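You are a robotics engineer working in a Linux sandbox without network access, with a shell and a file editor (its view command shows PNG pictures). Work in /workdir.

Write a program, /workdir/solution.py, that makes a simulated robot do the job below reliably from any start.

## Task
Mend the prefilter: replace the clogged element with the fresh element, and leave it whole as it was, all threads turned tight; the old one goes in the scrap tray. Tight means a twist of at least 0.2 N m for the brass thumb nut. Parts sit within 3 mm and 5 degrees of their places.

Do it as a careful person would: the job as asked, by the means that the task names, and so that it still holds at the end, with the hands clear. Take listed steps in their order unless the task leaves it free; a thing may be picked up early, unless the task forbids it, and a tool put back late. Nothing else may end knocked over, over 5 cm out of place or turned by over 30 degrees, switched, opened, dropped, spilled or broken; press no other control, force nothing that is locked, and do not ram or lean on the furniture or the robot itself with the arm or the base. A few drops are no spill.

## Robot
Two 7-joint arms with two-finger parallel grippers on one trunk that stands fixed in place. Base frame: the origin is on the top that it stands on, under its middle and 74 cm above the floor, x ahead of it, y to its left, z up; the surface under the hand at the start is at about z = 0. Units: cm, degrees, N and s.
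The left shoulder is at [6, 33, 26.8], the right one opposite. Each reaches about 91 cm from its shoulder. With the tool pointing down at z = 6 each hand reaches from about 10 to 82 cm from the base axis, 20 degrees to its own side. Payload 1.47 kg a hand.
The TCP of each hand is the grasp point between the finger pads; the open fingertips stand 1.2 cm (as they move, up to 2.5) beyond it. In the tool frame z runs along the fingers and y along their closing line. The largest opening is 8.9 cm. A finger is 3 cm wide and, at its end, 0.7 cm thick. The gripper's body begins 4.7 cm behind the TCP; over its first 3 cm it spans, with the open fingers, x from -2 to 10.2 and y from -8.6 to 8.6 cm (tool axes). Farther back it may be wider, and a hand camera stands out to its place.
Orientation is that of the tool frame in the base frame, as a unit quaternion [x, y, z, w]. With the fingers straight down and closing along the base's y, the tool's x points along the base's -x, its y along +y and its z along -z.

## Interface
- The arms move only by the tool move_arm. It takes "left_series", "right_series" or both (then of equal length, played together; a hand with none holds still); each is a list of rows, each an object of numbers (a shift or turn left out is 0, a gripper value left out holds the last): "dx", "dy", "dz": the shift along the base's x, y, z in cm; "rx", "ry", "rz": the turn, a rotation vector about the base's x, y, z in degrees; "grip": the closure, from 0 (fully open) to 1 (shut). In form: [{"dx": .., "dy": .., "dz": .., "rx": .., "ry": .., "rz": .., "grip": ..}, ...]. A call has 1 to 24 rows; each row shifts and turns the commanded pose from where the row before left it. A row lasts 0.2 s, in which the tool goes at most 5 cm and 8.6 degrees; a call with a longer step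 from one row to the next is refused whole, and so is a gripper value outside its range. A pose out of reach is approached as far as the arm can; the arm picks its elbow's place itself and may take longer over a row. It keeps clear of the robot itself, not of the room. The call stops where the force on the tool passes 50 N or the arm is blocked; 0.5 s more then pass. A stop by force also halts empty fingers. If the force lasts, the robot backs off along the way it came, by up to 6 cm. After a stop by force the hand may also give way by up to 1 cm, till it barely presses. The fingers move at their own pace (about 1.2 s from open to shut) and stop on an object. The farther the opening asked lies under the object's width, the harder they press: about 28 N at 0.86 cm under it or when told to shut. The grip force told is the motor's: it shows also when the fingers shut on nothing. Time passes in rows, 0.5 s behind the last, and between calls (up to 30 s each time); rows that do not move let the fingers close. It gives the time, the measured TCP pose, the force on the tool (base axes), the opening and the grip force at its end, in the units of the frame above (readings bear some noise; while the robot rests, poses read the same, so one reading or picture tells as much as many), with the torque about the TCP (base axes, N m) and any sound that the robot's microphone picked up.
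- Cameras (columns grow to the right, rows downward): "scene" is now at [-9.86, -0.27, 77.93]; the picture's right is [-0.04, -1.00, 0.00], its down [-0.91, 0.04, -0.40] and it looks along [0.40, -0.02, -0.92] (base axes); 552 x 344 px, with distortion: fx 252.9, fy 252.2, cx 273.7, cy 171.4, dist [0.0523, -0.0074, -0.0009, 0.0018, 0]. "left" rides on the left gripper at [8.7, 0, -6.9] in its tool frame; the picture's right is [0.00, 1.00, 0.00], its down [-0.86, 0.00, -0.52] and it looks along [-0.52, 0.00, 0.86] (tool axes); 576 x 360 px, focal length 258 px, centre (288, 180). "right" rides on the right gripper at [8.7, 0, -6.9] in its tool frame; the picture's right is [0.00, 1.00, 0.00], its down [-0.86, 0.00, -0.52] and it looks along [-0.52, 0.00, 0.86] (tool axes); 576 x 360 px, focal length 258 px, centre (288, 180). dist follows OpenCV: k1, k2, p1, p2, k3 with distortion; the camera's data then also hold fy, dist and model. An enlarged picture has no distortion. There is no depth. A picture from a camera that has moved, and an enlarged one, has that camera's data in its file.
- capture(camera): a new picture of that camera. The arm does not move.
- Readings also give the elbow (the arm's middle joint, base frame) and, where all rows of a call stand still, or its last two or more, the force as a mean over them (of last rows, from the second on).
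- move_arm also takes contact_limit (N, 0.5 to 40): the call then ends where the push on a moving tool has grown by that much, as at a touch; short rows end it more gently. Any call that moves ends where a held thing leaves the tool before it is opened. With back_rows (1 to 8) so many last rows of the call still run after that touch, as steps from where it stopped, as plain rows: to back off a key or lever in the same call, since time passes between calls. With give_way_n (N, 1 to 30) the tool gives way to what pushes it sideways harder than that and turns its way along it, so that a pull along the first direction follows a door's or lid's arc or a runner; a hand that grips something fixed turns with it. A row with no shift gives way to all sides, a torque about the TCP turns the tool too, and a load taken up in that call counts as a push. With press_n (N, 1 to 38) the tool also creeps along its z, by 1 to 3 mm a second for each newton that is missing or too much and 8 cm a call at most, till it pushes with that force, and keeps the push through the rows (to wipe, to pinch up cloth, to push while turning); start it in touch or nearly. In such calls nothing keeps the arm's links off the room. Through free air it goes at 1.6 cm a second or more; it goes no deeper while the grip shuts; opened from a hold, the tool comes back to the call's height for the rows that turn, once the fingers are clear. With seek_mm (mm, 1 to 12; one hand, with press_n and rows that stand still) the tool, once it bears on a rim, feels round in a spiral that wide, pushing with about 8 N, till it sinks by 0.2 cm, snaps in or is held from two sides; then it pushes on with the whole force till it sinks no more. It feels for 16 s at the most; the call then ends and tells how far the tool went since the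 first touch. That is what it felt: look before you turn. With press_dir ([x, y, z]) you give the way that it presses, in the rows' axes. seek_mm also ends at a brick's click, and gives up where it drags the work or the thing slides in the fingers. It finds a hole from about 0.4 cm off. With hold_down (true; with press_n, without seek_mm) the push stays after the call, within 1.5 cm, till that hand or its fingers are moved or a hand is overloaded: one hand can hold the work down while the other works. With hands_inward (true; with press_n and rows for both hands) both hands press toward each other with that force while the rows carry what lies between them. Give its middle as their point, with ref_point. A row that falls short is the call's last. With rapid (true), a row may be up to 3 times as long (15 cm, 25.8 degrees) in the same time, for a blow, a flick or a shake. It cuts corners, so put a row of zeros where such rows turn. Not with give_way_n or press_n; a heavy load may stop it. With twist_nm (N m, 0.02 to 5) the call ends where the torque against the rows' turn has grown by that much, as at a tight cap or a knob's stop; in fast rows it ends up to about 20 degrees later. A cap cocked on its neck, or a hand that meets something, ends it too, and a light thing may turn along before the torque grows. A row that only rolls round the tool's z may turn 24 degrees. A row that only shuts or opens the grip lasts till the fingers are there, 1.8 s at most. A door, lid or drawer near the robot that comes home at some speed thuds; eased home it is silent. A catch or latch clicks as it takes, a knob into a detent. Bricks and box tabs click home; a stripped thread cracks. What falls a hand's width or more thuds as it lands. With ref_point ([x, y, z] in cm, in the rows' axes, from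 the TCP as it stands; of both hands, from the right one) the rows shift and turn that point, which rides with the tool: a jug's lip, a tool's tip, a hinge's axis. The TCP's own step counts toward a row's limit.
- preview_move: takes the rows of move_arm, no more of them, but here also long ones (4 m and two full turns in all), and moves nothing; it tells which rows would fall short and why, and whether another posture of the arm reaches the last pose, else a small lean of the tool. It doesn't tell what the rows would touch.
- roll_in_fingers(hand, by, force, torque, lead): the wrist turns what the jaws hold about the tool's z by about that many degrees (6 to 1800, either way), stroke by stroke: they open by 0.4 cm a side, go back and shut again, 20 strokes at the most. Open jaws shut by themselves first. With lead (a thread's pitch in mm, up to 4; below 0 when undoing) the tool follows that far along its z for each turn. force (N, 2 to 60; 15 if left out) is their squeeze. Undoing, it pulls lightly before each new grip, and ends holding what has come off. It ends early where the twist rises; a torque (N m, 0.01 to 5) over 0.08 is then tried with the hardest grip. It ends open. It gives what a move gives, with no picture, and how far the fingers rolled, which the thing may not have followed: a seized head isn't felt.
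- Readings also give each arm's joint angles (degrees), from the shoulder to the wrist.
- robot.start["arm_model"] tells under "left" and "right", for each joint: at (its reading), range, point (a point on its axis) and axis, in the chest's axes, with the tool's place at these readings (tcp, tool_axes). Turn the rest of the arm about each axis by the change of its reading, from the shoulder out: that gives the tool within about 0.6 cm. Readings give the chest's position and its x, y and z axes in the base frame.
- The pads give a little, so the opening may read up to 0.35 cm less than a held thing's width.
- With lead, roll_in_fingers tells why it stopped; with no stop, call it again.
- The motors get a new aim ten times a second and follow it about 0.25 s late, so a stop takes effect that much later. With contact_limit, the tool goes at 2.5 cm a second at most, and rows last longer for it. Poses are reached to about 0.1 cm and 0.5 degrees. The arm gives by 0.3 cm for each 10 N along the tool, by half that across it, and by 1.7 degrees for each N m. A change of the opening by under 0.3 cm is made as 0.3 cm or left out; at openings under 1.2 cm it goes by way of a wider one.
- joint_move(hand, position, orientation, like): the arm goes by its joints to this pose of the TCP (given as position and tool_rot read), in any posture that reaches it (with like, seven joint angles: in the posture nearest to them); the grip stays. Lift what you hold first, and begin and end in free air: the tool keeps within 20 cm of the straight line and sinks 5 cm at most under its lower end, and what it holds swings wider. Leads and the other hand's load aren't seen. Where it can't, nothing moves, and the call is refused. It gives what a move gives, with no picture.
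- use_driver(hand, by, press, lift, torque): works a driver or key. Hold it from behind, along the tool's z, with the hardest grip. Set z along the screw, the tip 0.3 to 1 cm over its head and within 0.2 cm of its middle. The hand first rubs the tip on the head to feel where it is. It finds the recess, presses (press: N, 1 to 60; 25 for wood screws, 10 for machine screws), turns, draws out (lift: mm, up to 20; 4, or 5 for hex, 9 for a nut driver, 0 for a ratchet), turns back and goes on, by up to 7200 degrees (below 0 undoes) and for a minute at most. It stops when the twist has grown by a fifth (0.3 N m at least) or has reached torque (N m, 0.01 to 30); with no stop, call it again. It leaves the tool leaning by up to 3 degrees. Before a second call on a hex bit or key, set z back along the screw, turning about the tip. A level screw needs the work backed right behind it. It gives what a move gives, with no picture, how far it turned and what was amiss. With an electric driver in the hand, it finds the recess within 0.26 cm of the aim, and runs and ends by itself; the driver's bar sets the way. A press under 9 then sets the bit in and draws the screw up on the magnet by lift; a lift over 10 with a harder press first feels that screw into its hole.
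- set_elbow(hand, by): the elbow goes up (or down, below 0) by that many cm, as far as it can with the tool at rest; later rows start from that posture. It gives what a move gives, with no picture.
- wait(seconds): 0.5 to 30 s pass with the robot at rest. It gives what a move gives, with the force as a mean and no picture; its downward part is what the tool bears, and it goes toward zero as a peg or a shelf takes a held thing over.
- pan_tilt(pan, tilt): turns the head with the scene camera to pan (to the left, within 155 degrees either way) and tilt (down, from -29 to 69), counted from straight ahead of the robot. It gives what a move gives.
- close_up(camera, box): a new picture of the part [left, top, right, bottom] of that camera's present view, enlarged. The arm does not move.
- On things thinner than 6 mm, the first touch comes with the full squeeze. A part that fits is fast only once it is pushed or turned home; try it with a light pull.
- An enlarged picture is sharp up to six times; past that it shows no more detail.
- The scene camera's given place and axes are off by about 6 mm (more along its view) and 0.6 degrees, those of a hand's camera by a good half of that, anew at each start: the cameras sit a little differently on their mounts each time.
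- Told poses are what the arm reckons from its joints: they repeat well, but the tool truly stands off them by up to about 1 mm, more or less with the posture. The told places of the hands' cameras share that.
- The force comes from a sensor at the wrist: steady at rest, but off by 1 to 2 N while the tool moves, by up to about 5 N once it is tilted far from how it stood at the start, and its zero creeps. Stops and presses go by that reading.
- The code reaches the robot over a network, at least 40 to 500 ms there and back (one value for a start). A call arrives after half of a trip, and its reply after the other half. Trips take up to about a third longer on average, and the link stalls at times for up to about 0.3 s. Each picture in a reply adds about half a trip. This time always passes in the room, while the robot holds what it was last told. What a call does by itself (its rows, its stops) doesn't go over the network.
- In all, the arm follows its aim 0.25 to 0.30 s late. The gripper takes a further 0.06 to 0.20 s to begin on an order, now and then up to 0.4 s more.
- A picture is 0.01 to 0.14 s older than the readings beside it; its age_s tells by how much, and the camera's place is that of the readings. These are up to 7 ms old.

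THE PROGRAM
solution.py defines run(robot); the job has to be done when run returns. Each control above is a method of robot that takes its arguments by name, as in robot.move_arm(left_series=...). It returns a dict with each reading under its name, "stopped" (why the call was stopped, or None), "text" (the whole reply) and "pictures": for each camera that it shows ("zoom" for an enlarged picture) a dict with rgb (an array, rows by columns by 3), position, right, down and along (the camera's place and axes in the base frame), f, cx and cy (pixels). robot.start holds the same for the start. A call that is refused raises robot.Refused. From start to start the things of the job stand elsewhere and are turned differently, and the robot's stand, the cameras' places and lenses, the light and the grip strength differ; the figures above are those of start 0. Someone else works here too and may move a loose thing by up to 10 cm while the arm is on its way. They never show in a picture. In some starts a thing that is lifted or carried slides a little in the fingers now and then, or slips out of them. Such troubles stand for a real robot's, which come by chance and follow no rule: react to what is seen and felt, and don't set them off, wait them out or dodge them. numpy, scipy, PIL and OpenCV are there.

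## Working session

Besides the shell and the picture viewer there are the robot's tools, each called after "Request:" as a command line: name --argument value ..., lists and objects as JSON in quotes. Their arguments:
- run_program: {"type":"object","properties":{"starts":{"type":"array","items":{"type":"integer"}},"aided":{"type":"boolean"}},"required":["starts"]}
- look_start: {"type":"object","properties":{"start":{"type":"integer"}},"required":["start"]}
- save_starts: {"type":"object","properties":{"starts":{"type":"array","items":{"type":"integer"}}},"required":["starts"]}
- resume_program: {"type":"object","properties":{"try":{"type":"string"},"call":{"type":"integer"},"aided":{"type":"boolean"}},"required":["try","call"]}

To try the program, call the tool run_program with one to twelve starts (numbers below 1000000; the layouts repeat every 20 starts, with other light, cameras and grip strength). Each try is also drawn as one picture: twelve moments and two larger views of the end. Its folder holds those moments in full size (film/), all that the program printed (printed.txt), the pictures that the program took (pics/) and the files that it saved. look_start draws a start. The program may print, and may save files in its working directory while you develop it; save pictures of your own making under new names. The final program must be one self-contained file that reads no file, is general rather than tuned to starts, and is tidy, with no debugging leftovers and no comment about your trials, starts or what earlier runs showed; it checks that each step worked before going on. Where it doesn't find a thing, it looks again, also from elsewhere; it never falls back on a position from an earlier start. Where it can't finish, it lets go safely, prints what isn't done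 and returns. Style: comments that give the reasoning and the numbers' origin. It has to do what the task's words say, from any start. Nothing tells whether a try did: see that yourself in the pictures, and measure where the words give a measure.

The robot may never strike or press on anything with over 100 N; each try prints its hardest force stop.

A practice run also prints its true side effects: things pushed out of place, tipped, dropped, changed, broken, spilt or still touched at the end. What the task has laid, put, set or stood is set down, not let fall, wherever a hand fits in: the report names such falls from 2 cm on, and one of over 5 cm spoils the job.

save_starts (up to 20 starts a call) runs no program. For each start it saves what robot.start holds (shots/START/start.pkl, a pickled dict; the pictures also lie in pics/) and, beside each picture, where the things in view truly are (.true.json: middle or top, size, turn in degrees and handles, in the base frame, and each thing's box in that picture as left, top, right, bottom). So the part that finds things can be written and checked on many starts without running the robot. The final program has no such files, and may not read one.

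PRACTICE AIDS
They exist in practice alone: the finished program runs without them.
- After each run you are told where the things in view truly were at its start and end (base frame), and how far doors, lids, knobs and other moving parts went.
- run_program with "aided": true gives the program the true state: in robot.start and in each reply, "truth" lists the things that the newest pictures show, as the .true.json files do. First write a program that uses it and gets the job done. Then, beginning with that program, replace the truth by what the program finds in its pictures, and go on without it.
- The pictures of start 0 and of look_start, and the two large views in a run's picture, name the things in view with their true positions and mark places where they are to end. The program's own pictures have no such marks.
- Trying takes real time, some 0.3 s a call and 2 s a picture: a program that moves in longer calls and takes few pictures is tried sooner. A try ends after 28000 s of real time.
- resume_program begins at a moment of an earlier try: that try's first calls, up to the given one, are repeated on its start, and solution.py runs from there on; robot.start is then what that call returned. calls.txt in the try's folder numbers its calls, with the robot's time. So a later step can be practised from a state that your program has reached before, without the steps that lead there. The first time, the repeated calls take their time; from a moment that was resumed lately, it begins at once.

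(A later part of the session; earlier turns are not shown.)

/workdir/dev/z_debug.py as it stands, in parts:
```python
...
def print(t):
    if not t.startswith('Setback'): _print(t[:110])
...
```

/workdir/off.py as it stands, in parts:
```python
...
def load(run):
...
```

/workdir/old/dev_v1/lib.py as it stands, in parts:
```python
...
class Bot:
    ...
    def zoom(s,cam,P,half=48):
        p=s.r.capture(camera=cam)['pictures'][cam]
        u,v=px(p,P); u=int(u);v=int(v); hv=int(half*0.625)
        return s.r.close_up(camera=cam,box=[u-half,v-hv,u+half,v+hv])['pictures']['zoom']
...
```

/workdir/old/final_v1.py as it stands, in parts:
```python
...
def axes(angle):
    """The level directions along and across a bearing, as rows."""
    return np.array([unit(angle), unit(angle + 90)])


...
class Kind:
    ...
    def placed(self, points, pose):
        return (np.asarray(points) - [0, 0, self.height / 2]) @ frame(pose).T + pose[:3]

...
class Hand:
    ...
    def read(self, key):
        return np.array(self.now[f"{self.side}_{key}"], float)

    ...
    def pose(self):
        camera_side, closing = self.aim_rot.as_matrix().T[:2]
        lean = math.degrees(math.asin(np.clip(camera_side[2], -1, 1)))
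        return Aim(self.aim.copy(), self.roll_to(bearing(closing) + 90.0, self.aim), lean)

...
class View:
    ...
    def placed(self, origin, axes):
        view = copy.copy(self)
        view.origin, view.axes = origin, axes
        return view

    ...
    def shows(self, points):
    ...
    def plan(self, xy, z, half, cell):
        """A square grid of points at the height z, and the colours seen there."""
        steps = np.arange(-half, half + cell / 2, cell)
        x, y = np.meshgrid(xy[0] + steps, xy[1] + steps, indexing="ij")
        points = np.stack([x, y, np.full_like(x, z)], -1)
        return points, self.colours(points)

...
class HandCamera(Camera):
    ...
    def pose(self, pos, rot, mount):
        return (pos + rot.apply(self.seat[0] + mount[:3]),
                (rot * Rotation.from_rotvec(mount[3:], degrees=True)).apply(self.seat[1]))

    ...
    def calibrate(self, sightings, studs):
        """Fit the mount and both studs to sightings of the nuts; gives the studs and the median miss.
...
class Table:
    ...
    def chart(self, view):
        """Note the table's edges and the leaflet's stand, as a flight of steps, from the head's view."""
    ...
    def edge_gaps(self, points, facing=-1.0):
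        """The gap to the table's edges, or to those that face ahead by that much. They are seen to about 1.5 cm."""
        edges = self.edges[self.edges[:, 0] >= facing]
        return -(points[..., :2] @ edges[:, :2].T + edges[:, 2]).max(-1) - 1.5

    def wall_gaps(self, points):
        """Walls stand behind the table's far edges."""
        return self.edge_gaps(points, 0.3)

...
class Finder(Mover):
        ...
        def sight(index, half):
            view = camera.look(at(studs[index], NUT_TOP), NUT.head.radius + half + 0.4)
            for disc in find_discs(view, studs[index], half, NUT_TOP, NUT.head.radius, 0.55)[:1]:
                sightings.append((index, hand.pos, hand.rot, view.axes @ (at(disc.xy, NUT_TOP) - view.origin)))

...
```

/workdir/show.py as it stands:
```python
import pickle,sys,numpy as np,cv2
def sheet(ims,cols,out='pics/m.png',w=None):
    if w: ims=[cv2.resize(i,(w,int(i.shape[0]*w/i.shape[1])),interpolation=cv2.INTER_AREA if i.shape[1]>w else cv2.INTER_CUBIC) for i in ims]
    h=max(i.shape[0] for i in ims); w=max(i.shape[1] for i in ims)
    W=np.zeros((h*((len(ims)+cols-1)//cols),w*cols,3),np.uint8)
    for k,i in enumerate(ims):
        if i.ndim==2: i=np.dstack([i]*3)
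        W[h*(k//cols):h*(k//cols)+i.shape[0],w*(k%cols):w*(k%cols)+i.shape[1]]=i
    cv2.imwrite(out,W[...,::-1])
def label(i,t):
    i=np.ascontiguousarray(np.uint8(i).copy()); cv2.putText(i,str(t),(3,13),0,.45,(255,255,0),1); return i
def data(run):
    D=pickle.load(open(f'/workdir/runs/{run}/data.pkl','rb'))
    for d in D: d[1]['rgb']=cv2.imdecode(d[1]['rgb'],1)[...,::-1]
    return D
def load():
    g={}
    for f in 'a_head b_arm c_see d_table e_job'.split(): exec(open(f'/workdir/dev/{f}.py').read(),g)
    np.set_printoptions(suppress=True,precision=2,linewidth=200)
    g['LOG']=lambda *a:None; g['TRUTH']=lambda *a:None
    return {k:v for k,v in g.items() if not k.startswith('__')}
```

```bash
cd /workdir && python3 - <<'EOF'
import re,itertools
L=[l.split() for l in open('runs/038_start109/calls.txt')]
short={'move_arm':'m','preview_move':'p','joint_move':'J','capture':'C','close_up':'z','set_elbow':'E','pan_tilt':'T'}
out=[]
for k,g in itertools.groupby(L,key=lambda l:l[3]):
    g=list(g); out.append((g[0][0],g[0][1],short[k]+(str(len(g)) if len(g)>1 else '')))
s=''
for i,(c,t,k) in enumerate(out):
    if i%25==0: s+=f'\n{c}@{t}: '
    s+=k+' '
print(s)
EOF
ls runs/038_start109/pics | grep png | tr '\n' ' '; cat t11.py
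```

```text
1@3.2: m J2 p m2 J T C z m3 J z2 m2 z2 m z m2 z m2 z m z m2 z m z 
36@47.3: p m2 E J z2 p m E m6 z m29 p m10 J p m5 z m29 p m9 J p m8 p m2 
153@342.4: E m4 p m14 p m2 E z p m7 p m2 E z p m z p m2 z m7 p m2 E z 
210@446.3: p m7 p5 m2 z p5 m E z p m2 z m9 p m2 E z p m7 p m2 E z p m2 
268@539.4: z p m2 z m9 p m2 E z p m7 p m2 E z p m2 z p m2 z m9 p m2 E 
321@630.9: z p m7 p m2 E z p m z p m2 z m9 p m2 E z p m7 p m2 E z p 
370@726.6: m2 z p m2 z m9 p m2 E z p m7 p m2 E z p m2 E z p m2 z m9 p 
423@820.7: m2 E z p m7 p m2 z p m E z p m2 z m6 p m2 E z p m7 p m2 z 
470@913.3: p m z p m2 z m6 p m2 E z p m7 p m2 z p m2 z p m2 z m9 p m2 
520@1006.8: E z p m15 J p m E m E m E m E m E m E m E m p m3 J p 
561@1061.1: m E m z p m E z p m3 E z p m2 z p m3 z p m3 z m9 p m7 p 
607@1126.9: m2 z p m2 z p m z p m3 z p m2 z2 m9 p m11 p m z p m2 z p m3 
659@1208.9: z m9 p m11 z m9 z m9 z m9 z m5 z p m2 E z p m2 E z p m2 z m9 
741@1359.0: p m11 z m9 z m9 z m9 z m7 z p m17 z m2 p m16 z p m17 z p m18 z m2 
872@1572.2: p m2 E J p m18 z m2 p m2 E J p m18 z m2 p m2 E J p m18 z p m17 
969@1694.5: z p m18 z m2 p m2 E J p m18 z m2 p m2 E J p m18 z p m17 z p m18 
1082@1835.2: z p m17 z p m2 E m E z p m3 z p m E m5 z m p m E m3 E m4 
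1135@1891.9: J 
000_left.png 000_right.png 000_scene.png 011_scene.png 012_zoom.png 018_zoom.png 019_zoom.png 023_zoom.png 024_zoom.png 026_zoom.png 030_zoom.png 033_zoom.png 036_zoom.png 039_zoom.png 042_zoom.png 049_zoom.png 050_zoom.png 062_zoom.png 1015_zoom.png 1035_zoom.png 1055_zoom.png 1082_zoom.png 1110_zoom.png 1129_zoom.png 1149_zoom.png 1169_zoom.png 1176_zoom.png 1181_zoom.png 1190_zoom.png 127_zoom.png 215_zoom.png 229_zoom.png 232_zoom.png 237_zoom.png 249_zoom.png 266_zoom.png 275_zoom.png 279_zoom.png 294_zoom.png 308_zoom.png 312_zoom.png 316_zoom.png 331_zoom.png 345_zoom.png 349_zoom.png 353_zoom.png 368_zoom.png 382_zoom.png 385_zoom.png 389_zoom.png 404_zoom.png 418_zoom.png 422_zoom.png 426_zoom.png 440_zoom.png 454_zoom.png 459_zoom.png 463_zoom.png 478_zoom.png 491_zoom.png 495_zoom.png 499_zoom.png 510_zoom.png 523_zoom.png 526_zoom.png 530_zoom.png 542_zoom.png 554_zoom.png 558_zoom.png 562_zoom.png 577_zoom.png 621_zoom.png 625_zoom.png 631_zoom.png 635_zoom.png 640_zoom.png 645_zoom.png 667_zoom.png 671_zoom.png 674_zoom.png 679_zoom.png 683_zoom.png 684_zoom.png 709_zoom.png 713_zoom.png 718_zoom.png 741_zoom.png 751_zoom.png 761_zoom.png 772_zoom.png 778_zoom.png 783_zoom.png 788_zoom.png 792_zoom.png 815_zoom.png 825_zoom.png 835_zoom.png 846_zoom.png 854_zoom.png 873_zoom.png 894_zoom.png 913_zoom.png 933_zoom.png 961_zoom.png 988_zoom.png from show import *
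import sys
D=data(sys.argv[1]); a,b=int(sys.argv[2]),int(sys.argv[3])
ims=[label(d[1]['rgb'],d[0]) for d in D if a<=d[0]<=b]
print(len(ims)); sheet(ims[:int(sys.argv[4]) if len(sys.argv)>4 else 12],3,w=576)
```

```bash
cd /workdir && cat runs/038_start109/pics/011_scene.json | head -c 900; echo; cat > t21.py <<'EOF'
import json,glob,sys,numpy as np,cv2
from PIL import Image
g={}; exec(open('old/final_v1.py').read() if len(sys.argv)<3 else open(sys.argv[2]).read(),g)
def pic(p):
    j=json.load(open(p[:-4]+'.json')); 
    return j,np.array(Image.open(p).convert('RGB'))
for d in sorted(glob.glob('runs/'+sys.argv[1]+'*')):
    p=sorted(glob.glob(d+'/pics/0[0-9][0-9]_scene.png'))[1]
    j,rgb=pic(p); j['rgb']=rgb
    T=g['Table'](); v=g['View'](j,T.screens); T.chart(v)
    # wall distance along the line x-y
    pts=np.array([[20,-30.],[10,-50],[0,-60],[-10,-55],[-15,-40],[40,-20],[60,0]])
    print(d[-9:],np.round(T.wall_gaps(pts),1),np.round(v.table_tints,2))
EOF
python3 t21.py 038
```

```text
{"position": [-9.36, 0.92, 78.42], "right": [0.1383, -0.9904, 0.0], "down": [-0.8742, -0.1221, -0.47], "along": [0.4655, 0.065, -0.8827], "f": 264.8, "cx": 273.7, "cy": 171.4, "fy": 264.1, "dist": [0.0523, -0.0074, -0.0009, 0.0018, 0], "model": "radial", "age_s": 0.024}
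_start100 [14.1  7.   7.  17.6 31.7  7.   7. ] [ 0.22 -0.13]
_start101 [14.9  7.6  7.5 18.  32.2  8.   5.3] [ 0.25 -0.09]
_start102 [14.4  7.3  7.3 17.9 32.1  7.2  6.2] [ 0.31 -0.06]
_start103 [15.1  6.9  6.1 16.4 31.   8.3  7.2] [ 0.24 -0.12]
_start104 [13.3  4.9  3.6 13.9 28.6  6.1  5.9] [ 0.25 -0.11]
_start105 [15.5  8.4  8.4 19.  33.1  8.4  6.2] [ 0.27 -0.07]
_start106 [14.2  6.9  6.7 17.3 31.5  7.3  3. ] [ 0.27 -0.06]
_start107 [15.1  8.   8.  18.7 32.8  7.9  6.4] [ 0.24 -0.13]
_start108 [14.1  7.   7.  17.6 31.7  6.8  5.8] [ 0.24 -0.16]
_start109 [11.7  4.4  4.2 14.7 29.   4.9  4.7] [ 0.27 -0.08]
```

```bash
cd /workdir && cat > t22.py <<'EOF'
import sys,glob,numpy as np,cv2,json
d=sys.argv[1]; a,b=int(sys.argv[2]),int(sys.argv[3]); n=int(sys.argv[4]) if len(sys.argv)>4 else 12
fs=sorted((int(f.split('/')[-1].split('_')[0]),f) for f in glob.glob(f'runs/{d}/pics/*.png'))
fs=[(k,f) for k,f in fs if a<=k<=b][:n]
ims=[]
for k,f in fs:
    im=cv2.resize(cv2.imread(f),(480,300)); j=json.load(open(f[:-4]+'.json'))
    cv2.putText(im,f"{k} {np.round(j['position'])}",(4,18),0,.55,(0,255,255),2); ims.append(im)
while len(ims)%3: ims.append(ims[0]*0)
cv2.imwrite('pics/m.png',np.vstack([np.hstack(ims[i:i+3]) for i in range(0,len(ims),3)]))
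EOF
python3 t22.py 038_start109 215 316 12
```

```text
(no output)
```

View /workdir/pics/m.png

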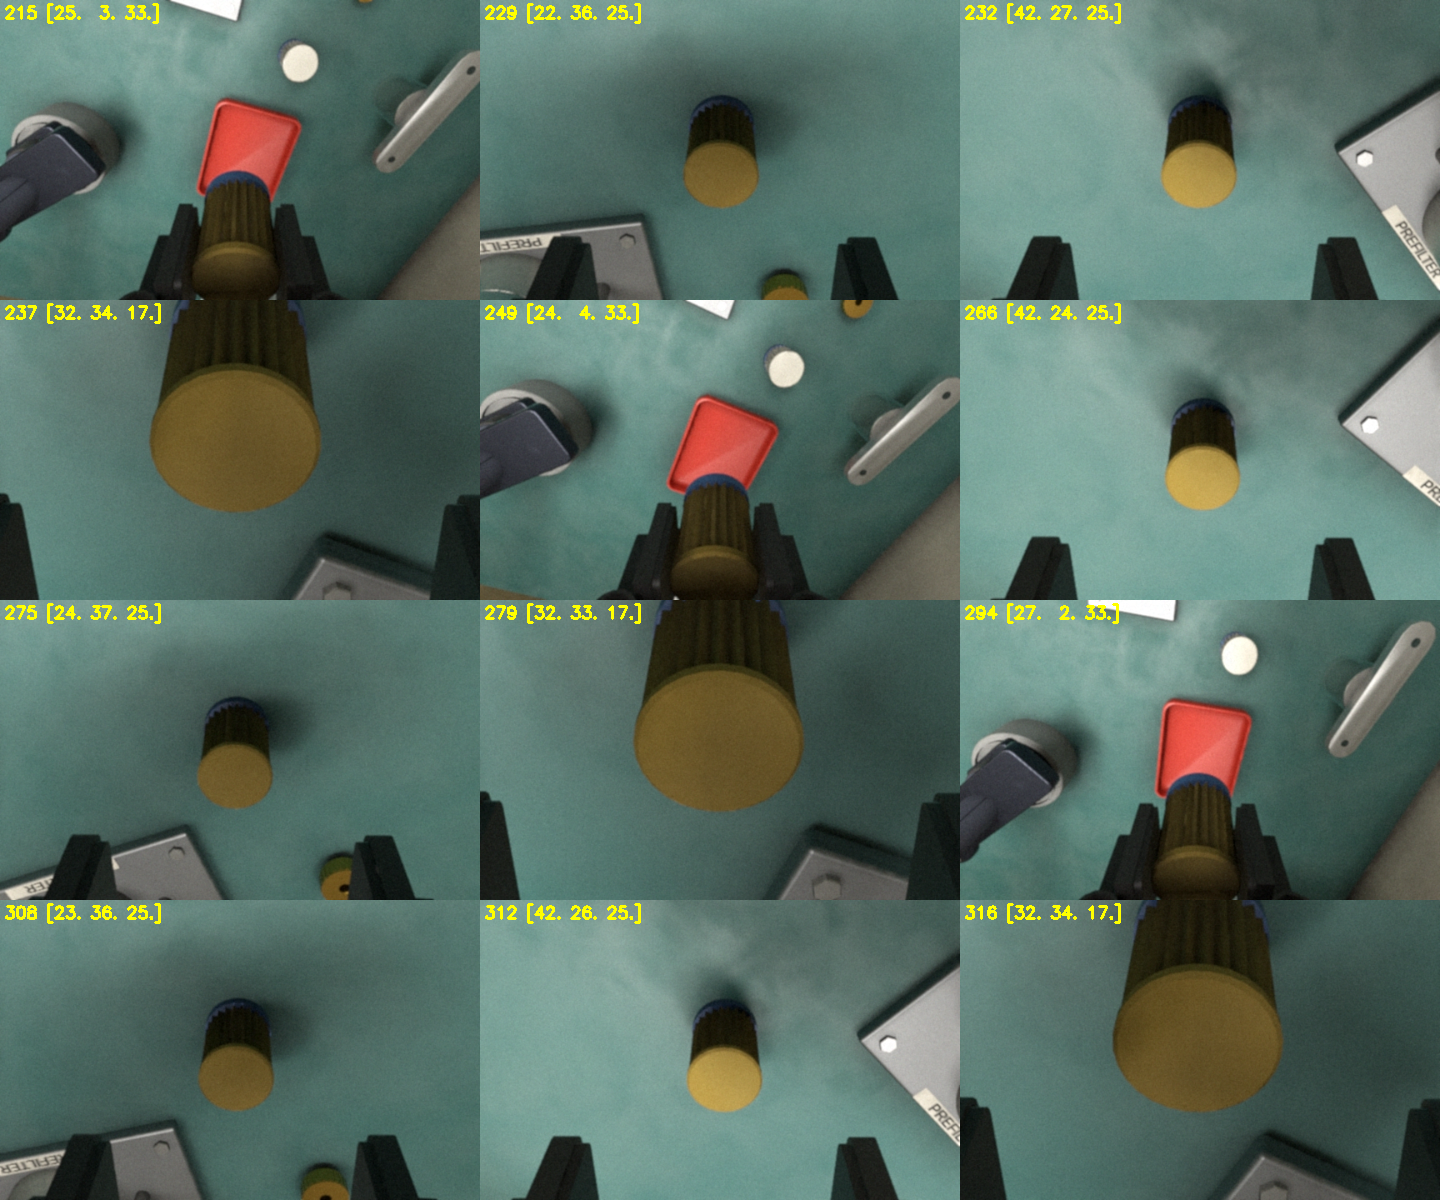

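```bash
cd /workdir && grep -E "survey|leaflet" runs/039_start109/log.txt | cut -c1-250; cat > t23.py <<'EOF'
import json,glob,sys,numpy as np,cv2
from PIL import Image
g={}; exec(open('old/final_v1.py').read(),g)
p='runs/038_start109/pics/011_scene.png'
j=json.load(open(p[:-4]+'.json')); j['rgb']=np.array(Image.open(p).convert('RGB'))
np.set_printoptions(precision=2,suppress=True,linewidth=200)
import itertools
for sh in itertools.product((-1.5,-.5,0.5,1.5),repeat=2):
    T=g['Table'](); v=g['View'](j,T.screens); v=v.placed(v.origin+[*sh,0],v.axes)
    g['find_leaflet']=lambda *a:np.array([60,10,-45.])
    T.chart(v)
    pts=np.array([[20,-30.],[10,-50],[0,-60],[-10,-55],[-3,-48],[40,-20],[60,0]])
    print(sh,np.round(T.wall_gaps(pts),1))
points, colours = v.plan(T.MIDDLE, 0.0, 64.0, 0.5)
top = (g['tints'](cv2.GaussianBlur(colours, (0, 0), 0.8))[0] > v.table_tints[0] - 0.15) & v.shows(points)
op=cv2.morphologyEx(np.uint8(top), cv2.MORPH_OPEN, np.ones((5, 5)))
im=np.hstack([np.uint8(colours)[::-1,::-1,::-1],np.dstack([op*255]*3)[::-1,::-1]])
cv2.imwrite('pics/m.png',cv2.resize(im,None,fx=2.5,fy=2.5))
EOF
python3 t23.py
```

```text
   9   16.6 leaflet [62.00 16.60 -126.00]
  35   46.4 leaflet [63.70 16.60 -126.00]
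  42   54.5 survey [26.59 10.24] 44.85 ([17.10 -11.00] 0.40 0.00 [6.50 5.00] 45.00) [27.60 -3.55 2.50 0.00 0.00 0.00] [1.66 0.01 0.00]
(-1.5, -1.5) [11.8  4.4  4.2 14.8 14.9  4.9  3.6]
(-1.5, -0.5) [11.   3.7  3.5 14.1 14.2  4.2  3.4]
(-1.5, 0.5) [10.3  3.   2.8 13.3 13.5  3.4  3.1]
(-1.5, 1.5) [ 9.6  2.3  2.1 12.6 12.8  2.7  2.7]
(-0.5, -1.5) [12.5  5.1  4.9 15.5 15.6  5.6  4.6]
(-0.5, -0.5) [11.7  4.4  4.2 14.8 14.9  4.9  4.3]
(-0.5, 0.5) [11.   3.7  3.5 14.  14.2  4.2  4.1]
(-0.5, 1.5) [10.3  2.9  2.8 13.3 13.5  3.4  3.4]
(0.5, -1.5) [13.1  5.8  5.6 16.2 16.3  6.3  5.6]
(0.5, -0.5) [12.4  5.1  4.9 15.5 15.6  5.6  5.3]
(0.5, 0.5) [11.7  4.4  4.2 14.7 14.9  4.9  4.9]
(0.5, 1.5) [11.   3.6  3.5 14.  14.1  4.2  4.2]
(1.5, -1.5) [13.8  6.5  6.3 16.9 17.   7.   6.5]
(1.5, -0.5) [13.1  5.8  5.6 16.1 16.3  6.3  6.3]
(1.5, 0.5) [12.4  5.1  4.9 15.4 15.6  5.6  5.6]
(1.5, 1.5) [11.7  4.3  4.2 14.7 14.8  4.9  4.9]
```

View /workdir/pics/m.png

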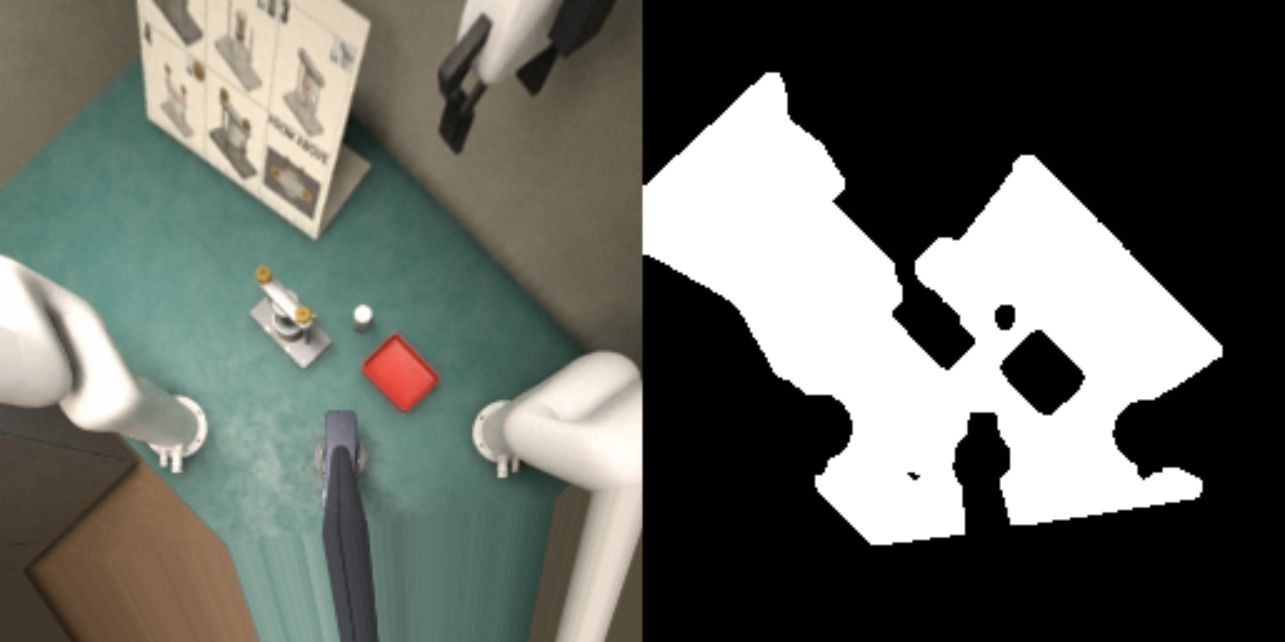

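```bash
cd /workdir && cat > t23.py <<'EOF'
import json,glob,sys,numpy as np,cv2
from PIL import Image
np.set_printoptions(precision=2,suppress=True,linewidth=200)
rng=np.random.default_rng(0)
for src in sys.argv[1:]:
    g={}; exec(open(src).read(),g)
    g['find_leaflet']=lambda *a:np.array([60,10,-45.])
    print(src)
    for d in sorted(glob.glob('runs/038*')):
        p=sorted(glob.glob(d+'/pics/0[0-9][0-9]_scene.png'))[1]
        j=json.load(open(p[:-4]+'.json')); j['rgb']=np.array(Image.open(p).convert('RGB'))
        R=[];E=[]
        for k in range(40):
            sh=rng.uniform(-.25,.25,2)
            T=g['Table'](); v=g['View'](j,T.screens); v=v.placed(v.origin+[*sh,0],v.axes); T.chart(v)
            R.append(T.wall_gaps(np.array([[-3,-48.],[20,-30],[40,-20],[45,30],[50,60]]))); E.append(T.edge_gaps(np.array([[10,10.],[20,40],[-5,-20]])))
        print(d[-3:],np.min(R,0),np.max(R,0),np.min(E,0),np.max(E,0))
EOF
python3 t23.py old/final_v1.py
```

```text
old/final_v1.py
100 [17.13 13.7   6.63 33.86  9.11] [17.95 14.41  7.34 34.56  9.81] [26.43  9.18 13.62] [26.78  9.54 14.17]
101 [17.72 14.53  7.69 27.53  6.99] [18.65 15.21  8.33 28.27  7.69] [25.1   8.03 13.07] [25.72  8.58 13.59]
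102 [17.95 14.3   7.   31.64  6.7 ] [18.52 14.76  7.54 32.23  7.37] [25.72  8.77 12.53] [26.43  9.37 13.02]
103 [10.57 14.81  7.97 35.62 10.87] [18.45 15.43  8.4  35.98 11.23] [25.37  8.1   8.  ] [26.08  8.71  8.48]
104 [ 9.68 13.    5.79 24.9   6.28] [17.38 13.62  6.38 25.54  6.63] [26.78 10.01 10.84] [27.14 10.37 11.31]
105 [10.8  15.12  8.05 35.85 21.59] [19.01 15.82  8.75 36.34 22.4 ] [25.72  8.63  4.51] [26.43  9.24  5.22]
106 [10.13 13.9   6.99 28.54  4.45] [17.95 14.41  7.34 29.42  4.86] [24.31  8.94  5.15] [24.83  9.48  5.65]
107 [18.65 14.98  7.6  32.88  7.79] [19.31 15.47  8.25 33.44  8.46] [25.37  8.46  7.85] [26.08  9.01  8.35]
108 [16.71 13.7   6.63 35.4  13.34] [17.95 14.41  7.18 35.76 14.06] [26.43  9.44 11.13] [26.78  9.8  11.81]
109 [ 8.12 11.41  4.51 26.53  6.49] [15.31 12.04  5.17 27.29  7.14] [24.8   9.78  5.61] [25.3  10.14  6.1 ]
```

```bash
cd /workdir && python3 t22.py 038_start109 846 1169 15; grep -E "rise|twist|studs|unscrewed" runs/039_start109/log.txt | cut -c1-200
```

```text
  35   46.4 studs ([23.19 6.86] [29.99 13.63]) 0.01 10 [-0.46 0.24 0.11 -0.02 -0.23 -0.30] 9.59
  77  161.1 unscrewed 14 0.00 2.56
 125  296.2 unscrewed 14 0.00 2.59
 370  669.5 rise 0.53
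 380  694.6 rise 0.37
 390  720.6 rise 0.22
 400  745.8 rise 0.05
 404  752.2 rise 0.00
 436  798.5 rise 0.56
 446  824.0 rise 0.38
 456  848.6 rise 0.21
 466  874.7 rise 0.04
 470  881.0 rise 0.02
 488  901.1 twist 1 0.00 [0.23 0.27 0.27 0.17 0.16 0.13 0.11 0.01 0.09 0.15] 0.26 0.01
 507  924.5 twist 0 0.00 [0.12 0.21 0.31 0.23 0.26 0.21 0.18 0.11 0.10 0.08] 0.27 0.00
 526  947.9 twist 1 0.01 [0.27 0.26 0.18 0.22 0.19 0.15 0.12 0.09 0.06 0.16] 0.25 0.02
 545  971.6 twist 0 0.00 [0.01 0.17 0.30 0.28 0.25 0.23 0.21 0.08 0.14 0.10] 0.28 0.02
```

View /workdir/pics/m.png

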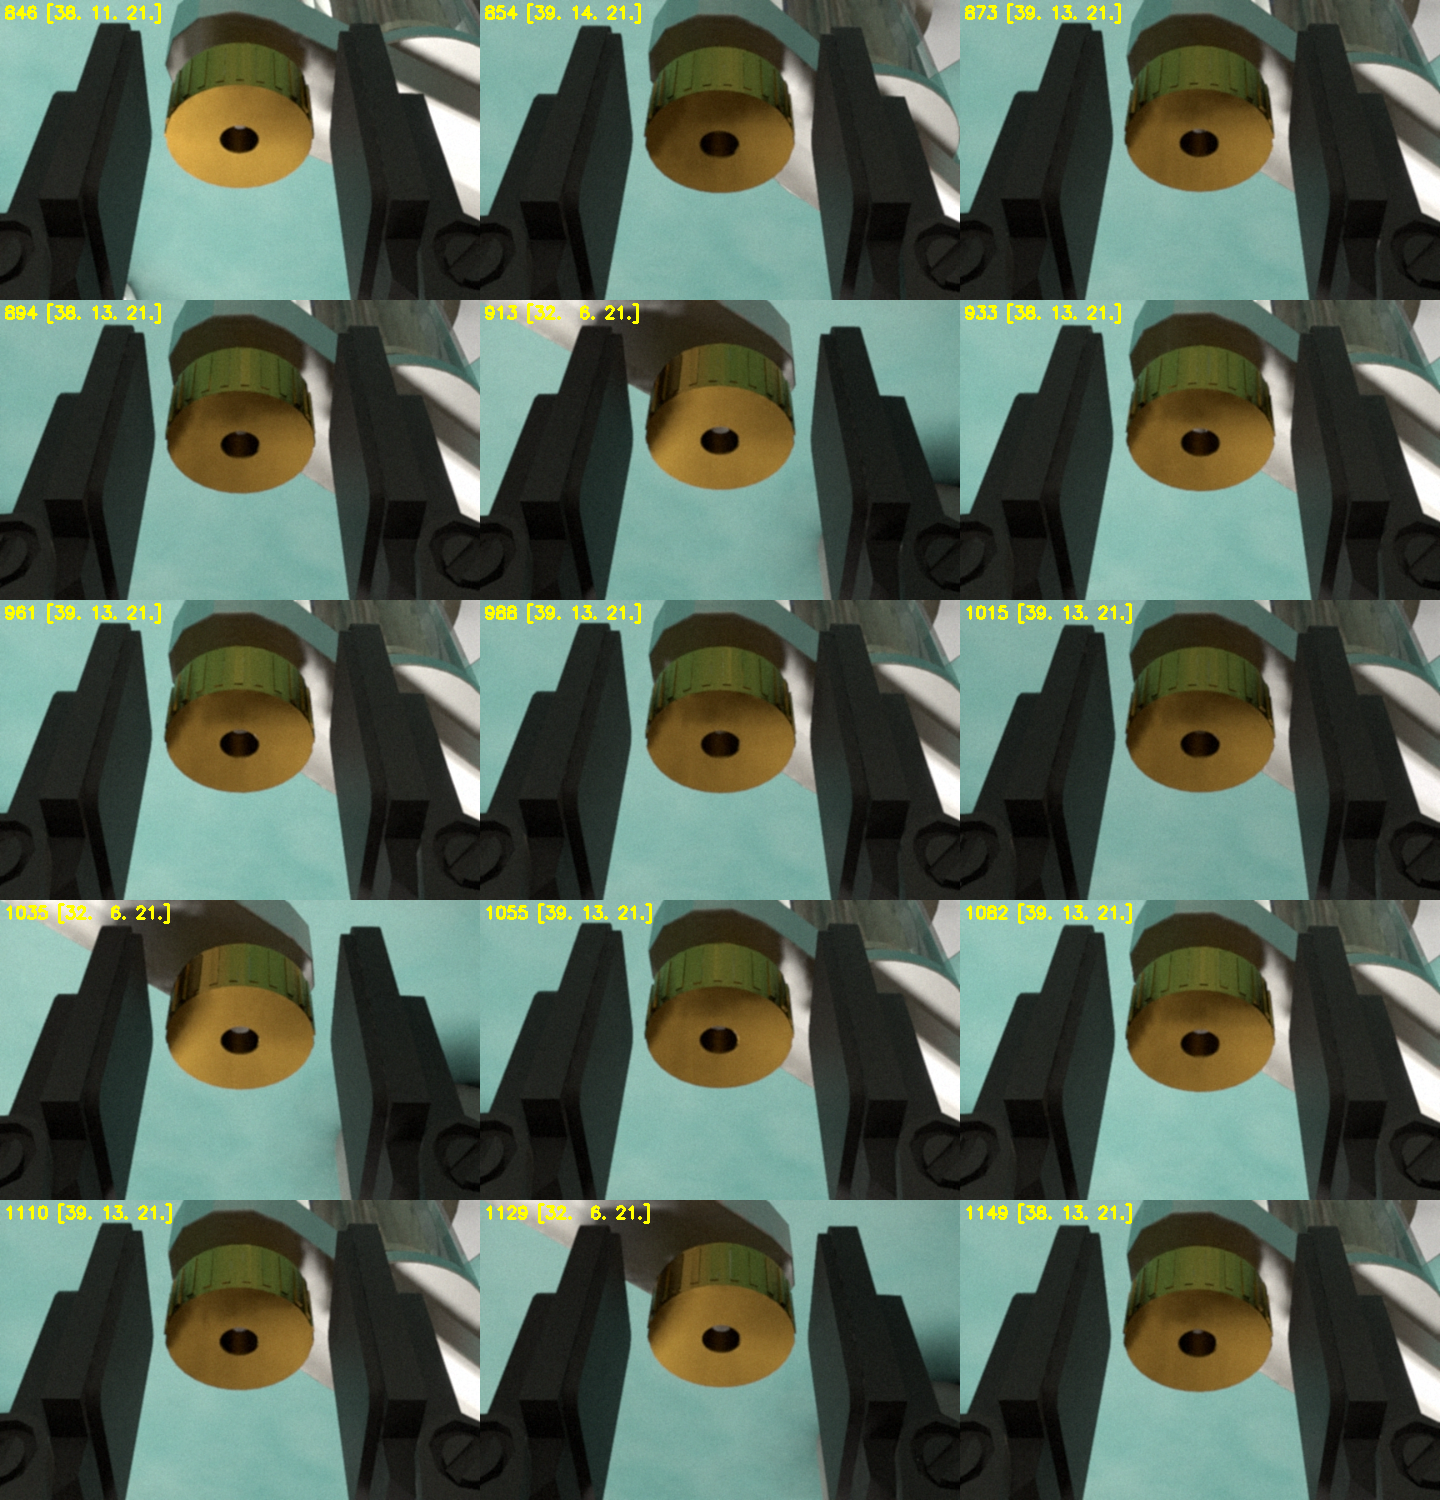

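```bash
cd /workdir && cat > t24.py <<'EOF'
import json,glob,sys,numpy as np,cv2
from PIL import Image
from scipy.spatial.transform import Rotation as Ro
np.set_printoptions(precision=2,suppress=True,linewidth=200)
g={}; exec(open(sys.argv[1]).read(),g)
d='runs/038_start109/pics/'
def view(p):
    j=json.load(open(p[:-4]+'.json')); j['rgb']=np.array(Image.open(p).convert('RGB')); return g['View'](j,[])
v0=view(d+'000_right.png')
seatax=np.array([[0,1,0],[-.858,0,-.515],[-.515,0,.858]]); 
mount=np.array([-0.46,0.24,0.11,-0.02,-0.23,-0.30]); studs=np.array([[23.19,6.86],[29.99,13.63]])
for k in [62,127,741,751,761,772,778,815,825,835,846,854,873,894,913,933,961,988,1015,1035,1055,1082,1110,1129,1149,1169]:
    p=d+f'{k:03d}_zoom.png'; v=view(p)
    R=Ro.from_matrix(v.axes.T@seatax)
    pos=v.origin-R.apply([8.7,0,-6.9])
    v=v.placed(v.origin+R.apply(mount[:3]),(R*Ro.from_rotvec(mount[3:],degrees=True)*R.inv()).apply(v.axes))
    xy=min(studs,key=lambda s:np.linalg.norm(s-pos[:2])); guess=pos[2]-.95+.25
    ds=g['find_discs'](v,xy,0.65,guess,1.29,0.45)
    out=[]
    for D in ds:
        away=xy-v.origin[:2]; share=(D.xy-v.origin[:2])@away/(away@away); out.append((round(float(v.origin[2]-(v.origin[2]-guess)/share),2),round(D.score,2)))
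    print(k,pos,out, np.round(g['fit_disc'](v,xy,13.2,1.29)[0]-xy,2), np.round(g['fit_disc'](v,xy,13.2,1.29)[1:],2))
EOF
python3 t24.py old/final_v1.py
```

```text
62 [23.11  6.72 14.09] [(13.26, 0.69)] [-0.02 -0.14] [1.29 0.96]
127 [29.87 13.56 14.14] [(13.22, 0.68)] [-0.06 -0.12] [1.29 0.97]
741 [22.92  6.77 14.73] [(14.08, 0.8)] [ 0.03 -0.24] [1.26 0.77]
751 [22.95  6.8  14.63] [(13.9, 0.79)] [ 0.05 -0.03] [1.1 0.6]
761 [22.93  6.82 14.47] [(13.75, 0.78)] [-0.02  0.04] [1.08 0.62]
772 [22.96  6.79 14.31] [(13.54, 0.78)] [-0.03  0.04] [1.08 0.59]
778 [23.02  6.8  14.17] [(13.56, 0.68)] [-0.27 -0.2 ] [1.32 0.9 ]
815 [29.83 13.52 14.59] [(14.07, 0.72)] [ 0.08 -0.22] [1.25 0.74]
825 [29.73 13.6  14.63] [(13.91, 0.7)] [ 0.17 -0.21] [1.26 0.77]
835 [29.88 13.65 14.48] [(13.72, 0.65)] [0.01 0.05] [1.08 0.64]
846 [29.84 13.54 14.3 ] [(13.59, 0.71)] [-0.    0.03] [1.08 0.72]
854 [29.79 13.56 14.18] [(13.61, 0.69)] [-0.01  0.08] [1.09 0.64]
873 [29.85 13.57 14.2 ] [(13.59, 0.64)] [ 0.16 -0.15] [1.24 0.51]
894 [29.8  13.55 14.16] [(13.6, 0.67)] [0.01 0.04] [1.08 0.61]
913 [22.97  6.79 14.16] [(13.51, 0.69)] [-0.04  0.05] [1.08 0.64]
933 [29.78 13.57 14.21] [(13.62, 0.66)] [0.01 0.06] [1.08 0.51]
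961 [29.84 13.56 14.17] [(13.58, 0.68)] [0.02 0.05] [1.08 0.66]
988 [29.85 13.56 14.19] [(13.6, 0.68)] [0.   0.04] [1.08 0.58]
1015 [29.79 13.54 14.15] [(13.58, 0.66)] [-0.1   0.03] [1.13 0.64]
1035 [22.97  6.78 14.2 ] [(13.54, 0.7)] [-0.17 -0.02] [1.19 0.56]
1055 [29.88 13.56 14.29] [(13.59, 0.64)] [0.03 0.06] [1.08 0.7 ]
1082 [29.83 13.56 14.18] [(13.57, 0.65)] [-0.    0.06] [1.09 0.58]
1110 [29.83 13.56 14.24] [(13.61, 0.68)] [-0.02  0.05] [1.09 0.61]
1129 [23.01  6.83 14.2 ] [(13.51, 0.66)] [-0.05  0.05] [1.09 0.48]
1149 [29.79 13.57 14.17] [(13.59, 0.69)] [ 0.15 -0.15] [1.24 0.59]
1169 [22.97  6.82 14.2 ] [(13.51, 0.71)] [-0.32 -0.08] [1.32 0.94]
```

Request:
save_starts --starts '[109]'

```text
shots/109: start.pkl, pics/000_scene.true.json, pics/000_right.true.json, pics/000_left.true.json
```

```bash
cd /workdir && cat runs/038_start109/pics/000_right.json; echo; cat shots/109/pics/000_right.json; echo; cat runs/038_start109/pics/062_zoom.json; echo; ls runs/039_start109 runs/039_start109/pics | head -30; python3 - <<'EOF'
import numpy as np
from PIL import Image
a,b,c=[np.array(Image.open(p).convert('RGB')).astype(float) for p in ('runs/038_start109/pics/000_right.png','runs/039_start109/pics/000_right.png','shots/109/pics/000_right.png')]
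print(abs(a-b).mean(),abs(a-c).mean())
EOF
```

```text
{"position": [28.72, -11.32, 40.31], "right": [0.0026, 1.0, -0.0014], "down": [0.8551, -0.0014, 0.5183], "along": [0.5183, -0.0026, -0.8551], "f": 258.4, "cx": 288.0, "cy": 180.0, "age_s": 0.025}
{"position": [28.72, -11.32, 40.31], "right": [0.0026, 1.0, -0.0014], "down": [0.8551, -0.0014, 0.5183], "along": [0.5183, -0.0026, -0.8551], "f": 258.4, "cx": 288.0, "cy": 180.0, "age_s": 0.025}
{"position": [16.1, 11.89, 20.97], "right": [0.5938, 0.8045, 0.0005], "down": [0.689, -0.5088, 0.5162], "along": [0.4156, -0.3062, -0.8564], "f": 747.9, "cx": 303.9, "cy": -45.8, "age_s": 0.031}
runs/039_start109:
calls.txt
data.pkl
film
film.png
log.txt
pics
printed.txt
solution.py

runs/039_start109/pics:
000_left.json
000_left.png
000_right.json
000_right.png
000_scene.json
000_scene.png
011_scene.json
011_scene.png
012_zoom.json
012_zoom.png
018_zoom.json
018_zoom.png
019_zoom.json
019_zoom.png
023_zoom.json
023_zoom.png
024_zoom.json
024_zoom.png
026_zoom.json
0.0 0.009825102880658436
```

```bash
cd /workdir && cat > t24.py <<'EOF'
import json,glob,sys,pickle,types,numpy as np,cv2
from PIL import Image
from scipy.spatial.transform import Rotation as Ro
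np.set_printoptions(precision=2,suppress=True,linewidth=200)
g={}; exec(open(sys.argv[1]).read(),g)
d='runs/'+sys.argv[2]+'/pics/'
S=pickle.load(open('shots/109/start.pkl','rb'))
robot=types.SimpleNamespace(start=S)
hand=g['Hand'](robot,'right',None); cam=g['HandCamera'](robot,hand,[])
def view(k):
    p=d+f'{k:03d}_zoom.png'
    j=json.load(open(p[:-4]+'.json')); j['rgb']=np.array(Image.open(p).convert('RGB')); v=g['View'](j,[])
    R=Ro.from_matrix(v.axes.T@cam.seat[1]); pos=v.origin-R.apply(cam.seat[0])
    return v.placed(*cam.pose(pos,R,cam.mount)),pos,R
ks=sorted(int(f.split('/')[-1].split('_')[0]) for f in glob.glob(d+'*zoom.png'))
studs=np.array([[23.1,6.9],[29.9,13.6]]); sight=[]
for n,(k,i) in enumerate(zip(ks[1:11],[0,1,0,1,0,0,0,1,1,1])):
    v,pos,R=view(k)
    ds=g['find_discs'](v,studs[i],3.0 if n<4 else .8,13.2,1.29,.55)
    print(k,pos,[(D.xy,round(D.score,2)) for D in ds])
    for D in ds[:1]: sight.append((i,pos,R,v.axes@(g['at'](D.xy,13.2)-v.origin)))
    if n in(3,9): studs,miss=cam.calibrate(sight,studs); print(studs,miss,cam.mount)
for k in ks[11:]:
    v,pos,R=view(k)
    xy=min(studs,key=lambda s:np.linalg.norm(s-pos[:2])); guess=pos[2]-.95+.25
    if np.linalg.norm(xy-pos[:2])>.5 or pos[2]>15: continue
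    ds=g['find_discs'](v,xy,0.65,guess,1.29,0.45)
    out=[]
    for D in ds:
        away=xy-v.origin[:2]; share=(D.xy-v.origin[:2])@away/(away@away); out.append((round(float(v.origin[2]-(v.origin[2]-guess)/share),2),round(D.score,2)))
    print(k,pos[:2]-xy,pos[2].round(2),round(g['bearing'](R.apply([1,0,0]))),out)
EOF
python3 t24.py old/final_v1.py 038_start109; python3 t24.py old/final_v1.py 039_start109 | tail -20
```

```text
18 [24.87 10.05 23.96] [(array([22.64,  6.89]), 0.74)]
19 [24.87 10.04 23.96] [(array([29.48, 13.66]), 0.75)]
23 [24.68 10.   23.98] [(array([23.1 ,  7.14]), 0.86)]
24 [24.67 10.   23.98] [(array([29.94, 13.91]), 0.63)]
[array([22.98,  6.77]), array([29.87, 13.58])] 0.0014044893923174041 [-0.22  0.2  -0.1  -0.07 -0.06 -0.03]
26 [22.8   6.64 18.05] [(array([22.95,  6.79]), 0.59)]
30 [23.04  6.52 17.97] [(array([22.97,  6.73]), 0.67)]
33 [23.2   6.78 17.93] [(array([23.04,  6.73]), 0.75)]
36 [30.09 13.54 17.96] [(array([29.8 , 13.53]), 0.63)]
39 [29.95 13.39 17.95] [(array([29.77, 13.53]), 0.71)]
42 [29.73 13.47 18.  ] [(array([29.74, 13.59]), 0.74)]
[array([23.  ,  6.77]), array([29.79, 13.57])] 0.009380270775803386 [-0.27  0.26  0.07  0.23 -0.16 -0.26]
62 [ 0.26 -0.07] 14.06 144 [(13.19, 0.69)]
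127 [ 0.22 -0.02] 14.12 147 [(13.18, 0.69)]
741 [-0.22 -0.03] 14.7 -17 [(13.79, 0.79)]
751 [-0.2  -0.01] 14.61 -17 [(13.61, 0.79)]
761 [-0.22  0.02] 14.44 -17 [(13.46, 0.79)]
772 [-0.19 -0.01] 14.28 -18 [(13.25, 0.78)]
778 [-0.04 -0.12] 14.14 39 [(13.22, 0.68)]
815 [-0.11 -0.09] 14.56 -14 [(13.77, 0.73)]
825 [-0.2  -0.01] 14.6 -15 [(13.6, 0.71)]
835 [-0.06  0.04] 14.45 -15 [(13.41, 0.7)]
846 [-0.09 -0.06] 14.27 -15 [(13.28, 0.7)]
854 [-0.13 -0.09] 14.15 0 [(13.28, 0.7)]
873 [-0.08 -0.06] 14.17 -4 [(13.26, 0.65)]
894 [-0.13 -0.08] 14.13 -4 [(13.28, 0.67)]
913 [-0.17 -0.04] 14.14 -8 [(13.2, 0.67)]
933 [-0.15 -0.06] 14.18 -4 [(13.3, 0.68)]
961 [-0.09 -0.07] 14.14 -4 [(13.25, 0.67)]
988 [-0.08 -0.07] 14.16 -4 [(13.28, 0.65)]
1015 [-0.13 -0.09] 14.12 -4 [(13.26, 0.62)]
1035 [-0.17 -0.05] 14.17 -7 [(13.23, 0.66)]
1055 [-0.05 -0.07] 14.26 -4 [(13.27, 0.62)]
1082 [-0.1  -0.07] 14.15 -4 [(13.25, 0.65)]
1110 [-0.1  -0.08] 14.21 -4 [(13.28, 0.65)]
1129 [-0.13  0.  ] 14.17 -8 [(13.2, 0.66)]
1149 [-0.14 -0.06] 14.14 -4 [(13.27, 0.68)]
1169 [-0.17 -0.01] 14.17 -7 [(13.2, 0.68)]
36 [30.08 13.61 17.96] [(array([29.83, 13.53]), 0.69)]
39 [29.93 13.36 17.96] [(array([29.77, 13.5 ]), 0.7)]
42 [29.7  13.45 18.04] [(array([29.73, 13.56]), 0.78)]
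[array([23.  ,  6.78]), array([29.79, 13.55])] 0.008326261725988512 [-0.29  0.24  0.11  0.17 -0.15 -0.24]
58 [ 0.25 -0.05] 14.04 144 [(13.15, 0.69)]
122 [ 0.24 -0.01] 14.19 140 [(13.13, 0.68)]
419 [-0.23 -0.03] 14.7 -17 [(13.77, 0.81)]
429 [-0.18  0.08] 14.45 -17 [(13.56, 0.79)]
440 [-0.21 -0.02] 14.37 -17 [(13.42, 0.8)]
451 [-0.19  0.02] 14.22 -18 [(13.23, 0.78)]
455 [ 0.02 -0.22] 14.21 61 [(13.19, 0.51)]
488 [-0.22 -0.06] 14.62 -21 [(13.76, 0.8)]
499 [-0.2   0.03] 14.53 -22 [(13.58, 0.76)]
509 [-0.19  0.03] 14.32 -21 [(13.38, 0.76)]
520 [-0.27  0.03] 14.12 -22 [(13.2, 0.77)]
524 [-0.   -0.19] 14.22 76 [(13.18, 0.7)]
542 [-0.14 -0.04] 14.22 -11 [(13.19, 0.67)]
562 [-0.19 -0.06] 14.16 -7 [(13.21, 0.71)]
581 [-0.21 -0.01] 14.11 -11 [(13.18, 0.64)]
601 [-0.18  0.07] 14.2 -7 [(13.23, 0.69)]
```

```bash
cd /workdir && cat > cs.py <<'EOF'
import re,itertools,sys
L=[l.split() for l in open(f'runs/{sys.argv[1]}/calls.txt')]
short={'move_arm':'m','preview_move':'p','joint_move':'J','capture':'C','close_up':'z','set_elbow':'E','pan_tilt':'T'}
out=[]
for k,g in itertools.groupby(L,key=lambda l:l[3]):
    g=list(g); out.append((g[0][0],g[0][1],short[k]+(str(len(g)) if len(g)>1 else '')))
s=''
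for i,(c,t,k) in enumerate(out):
    if i%20==0: s+=f'\n{c}@{t}: '
    s+=k+' '
print(s)
EOF
python3 cs.py 038_start100; ls runs/038_start100/pics | grep png | sed 's/_zoom.png//' | tr '\n' ' '; python3 t22.py 038_start100 335 440 15
```

```text
1@3.2: m J2 p m J T C z m3 J z2 m2 z2 m z m z m z m 
27@38.1: z m z m z p m2 E J z2 p m4 z m29 p m9 J p m4 z 
91@191.9: m29 p m9 J p m7 p m6 p m8 p m2 z p m E m E m4 p 
169@382.2: m E m4 z p m E z p m2 E z p m3 z p m2 z p m2 
197@415.5: z m9 p m25 p m2 z p m2 z p m z p m4 z p m2 z2 m9 
264@509.4: p m11 p m z p m2 z p m3 z m13 p m2 z p m2 z p m2 
312@586.3: z m9 p m8 z m9 z m9 z m7 z p m2 E z p m2 E z p 
371@698.8: m2 z m9 p m24 z m9 z m9 z m7 z p m17 z p m17 z p m17 
493@886.2: z p m17 z p m17 z p m17 z p m17 z p m17 z p m2 z p 
594@1014.2: m z p m2 E z m p m E m6 J 
000_left.png 000_right.png 000_scene.png 010_scene.png 011 017 018 022 023 025 027 030 032 035 037 045 046 053 116 195 213 217 223 228 232 236 278 282 285 292 296 297 322 326 332 350 354 358 378 389 399 408 413 418 422 459 469 480 488 508 527 547 566 586 605 625 644 648 651 656 
```

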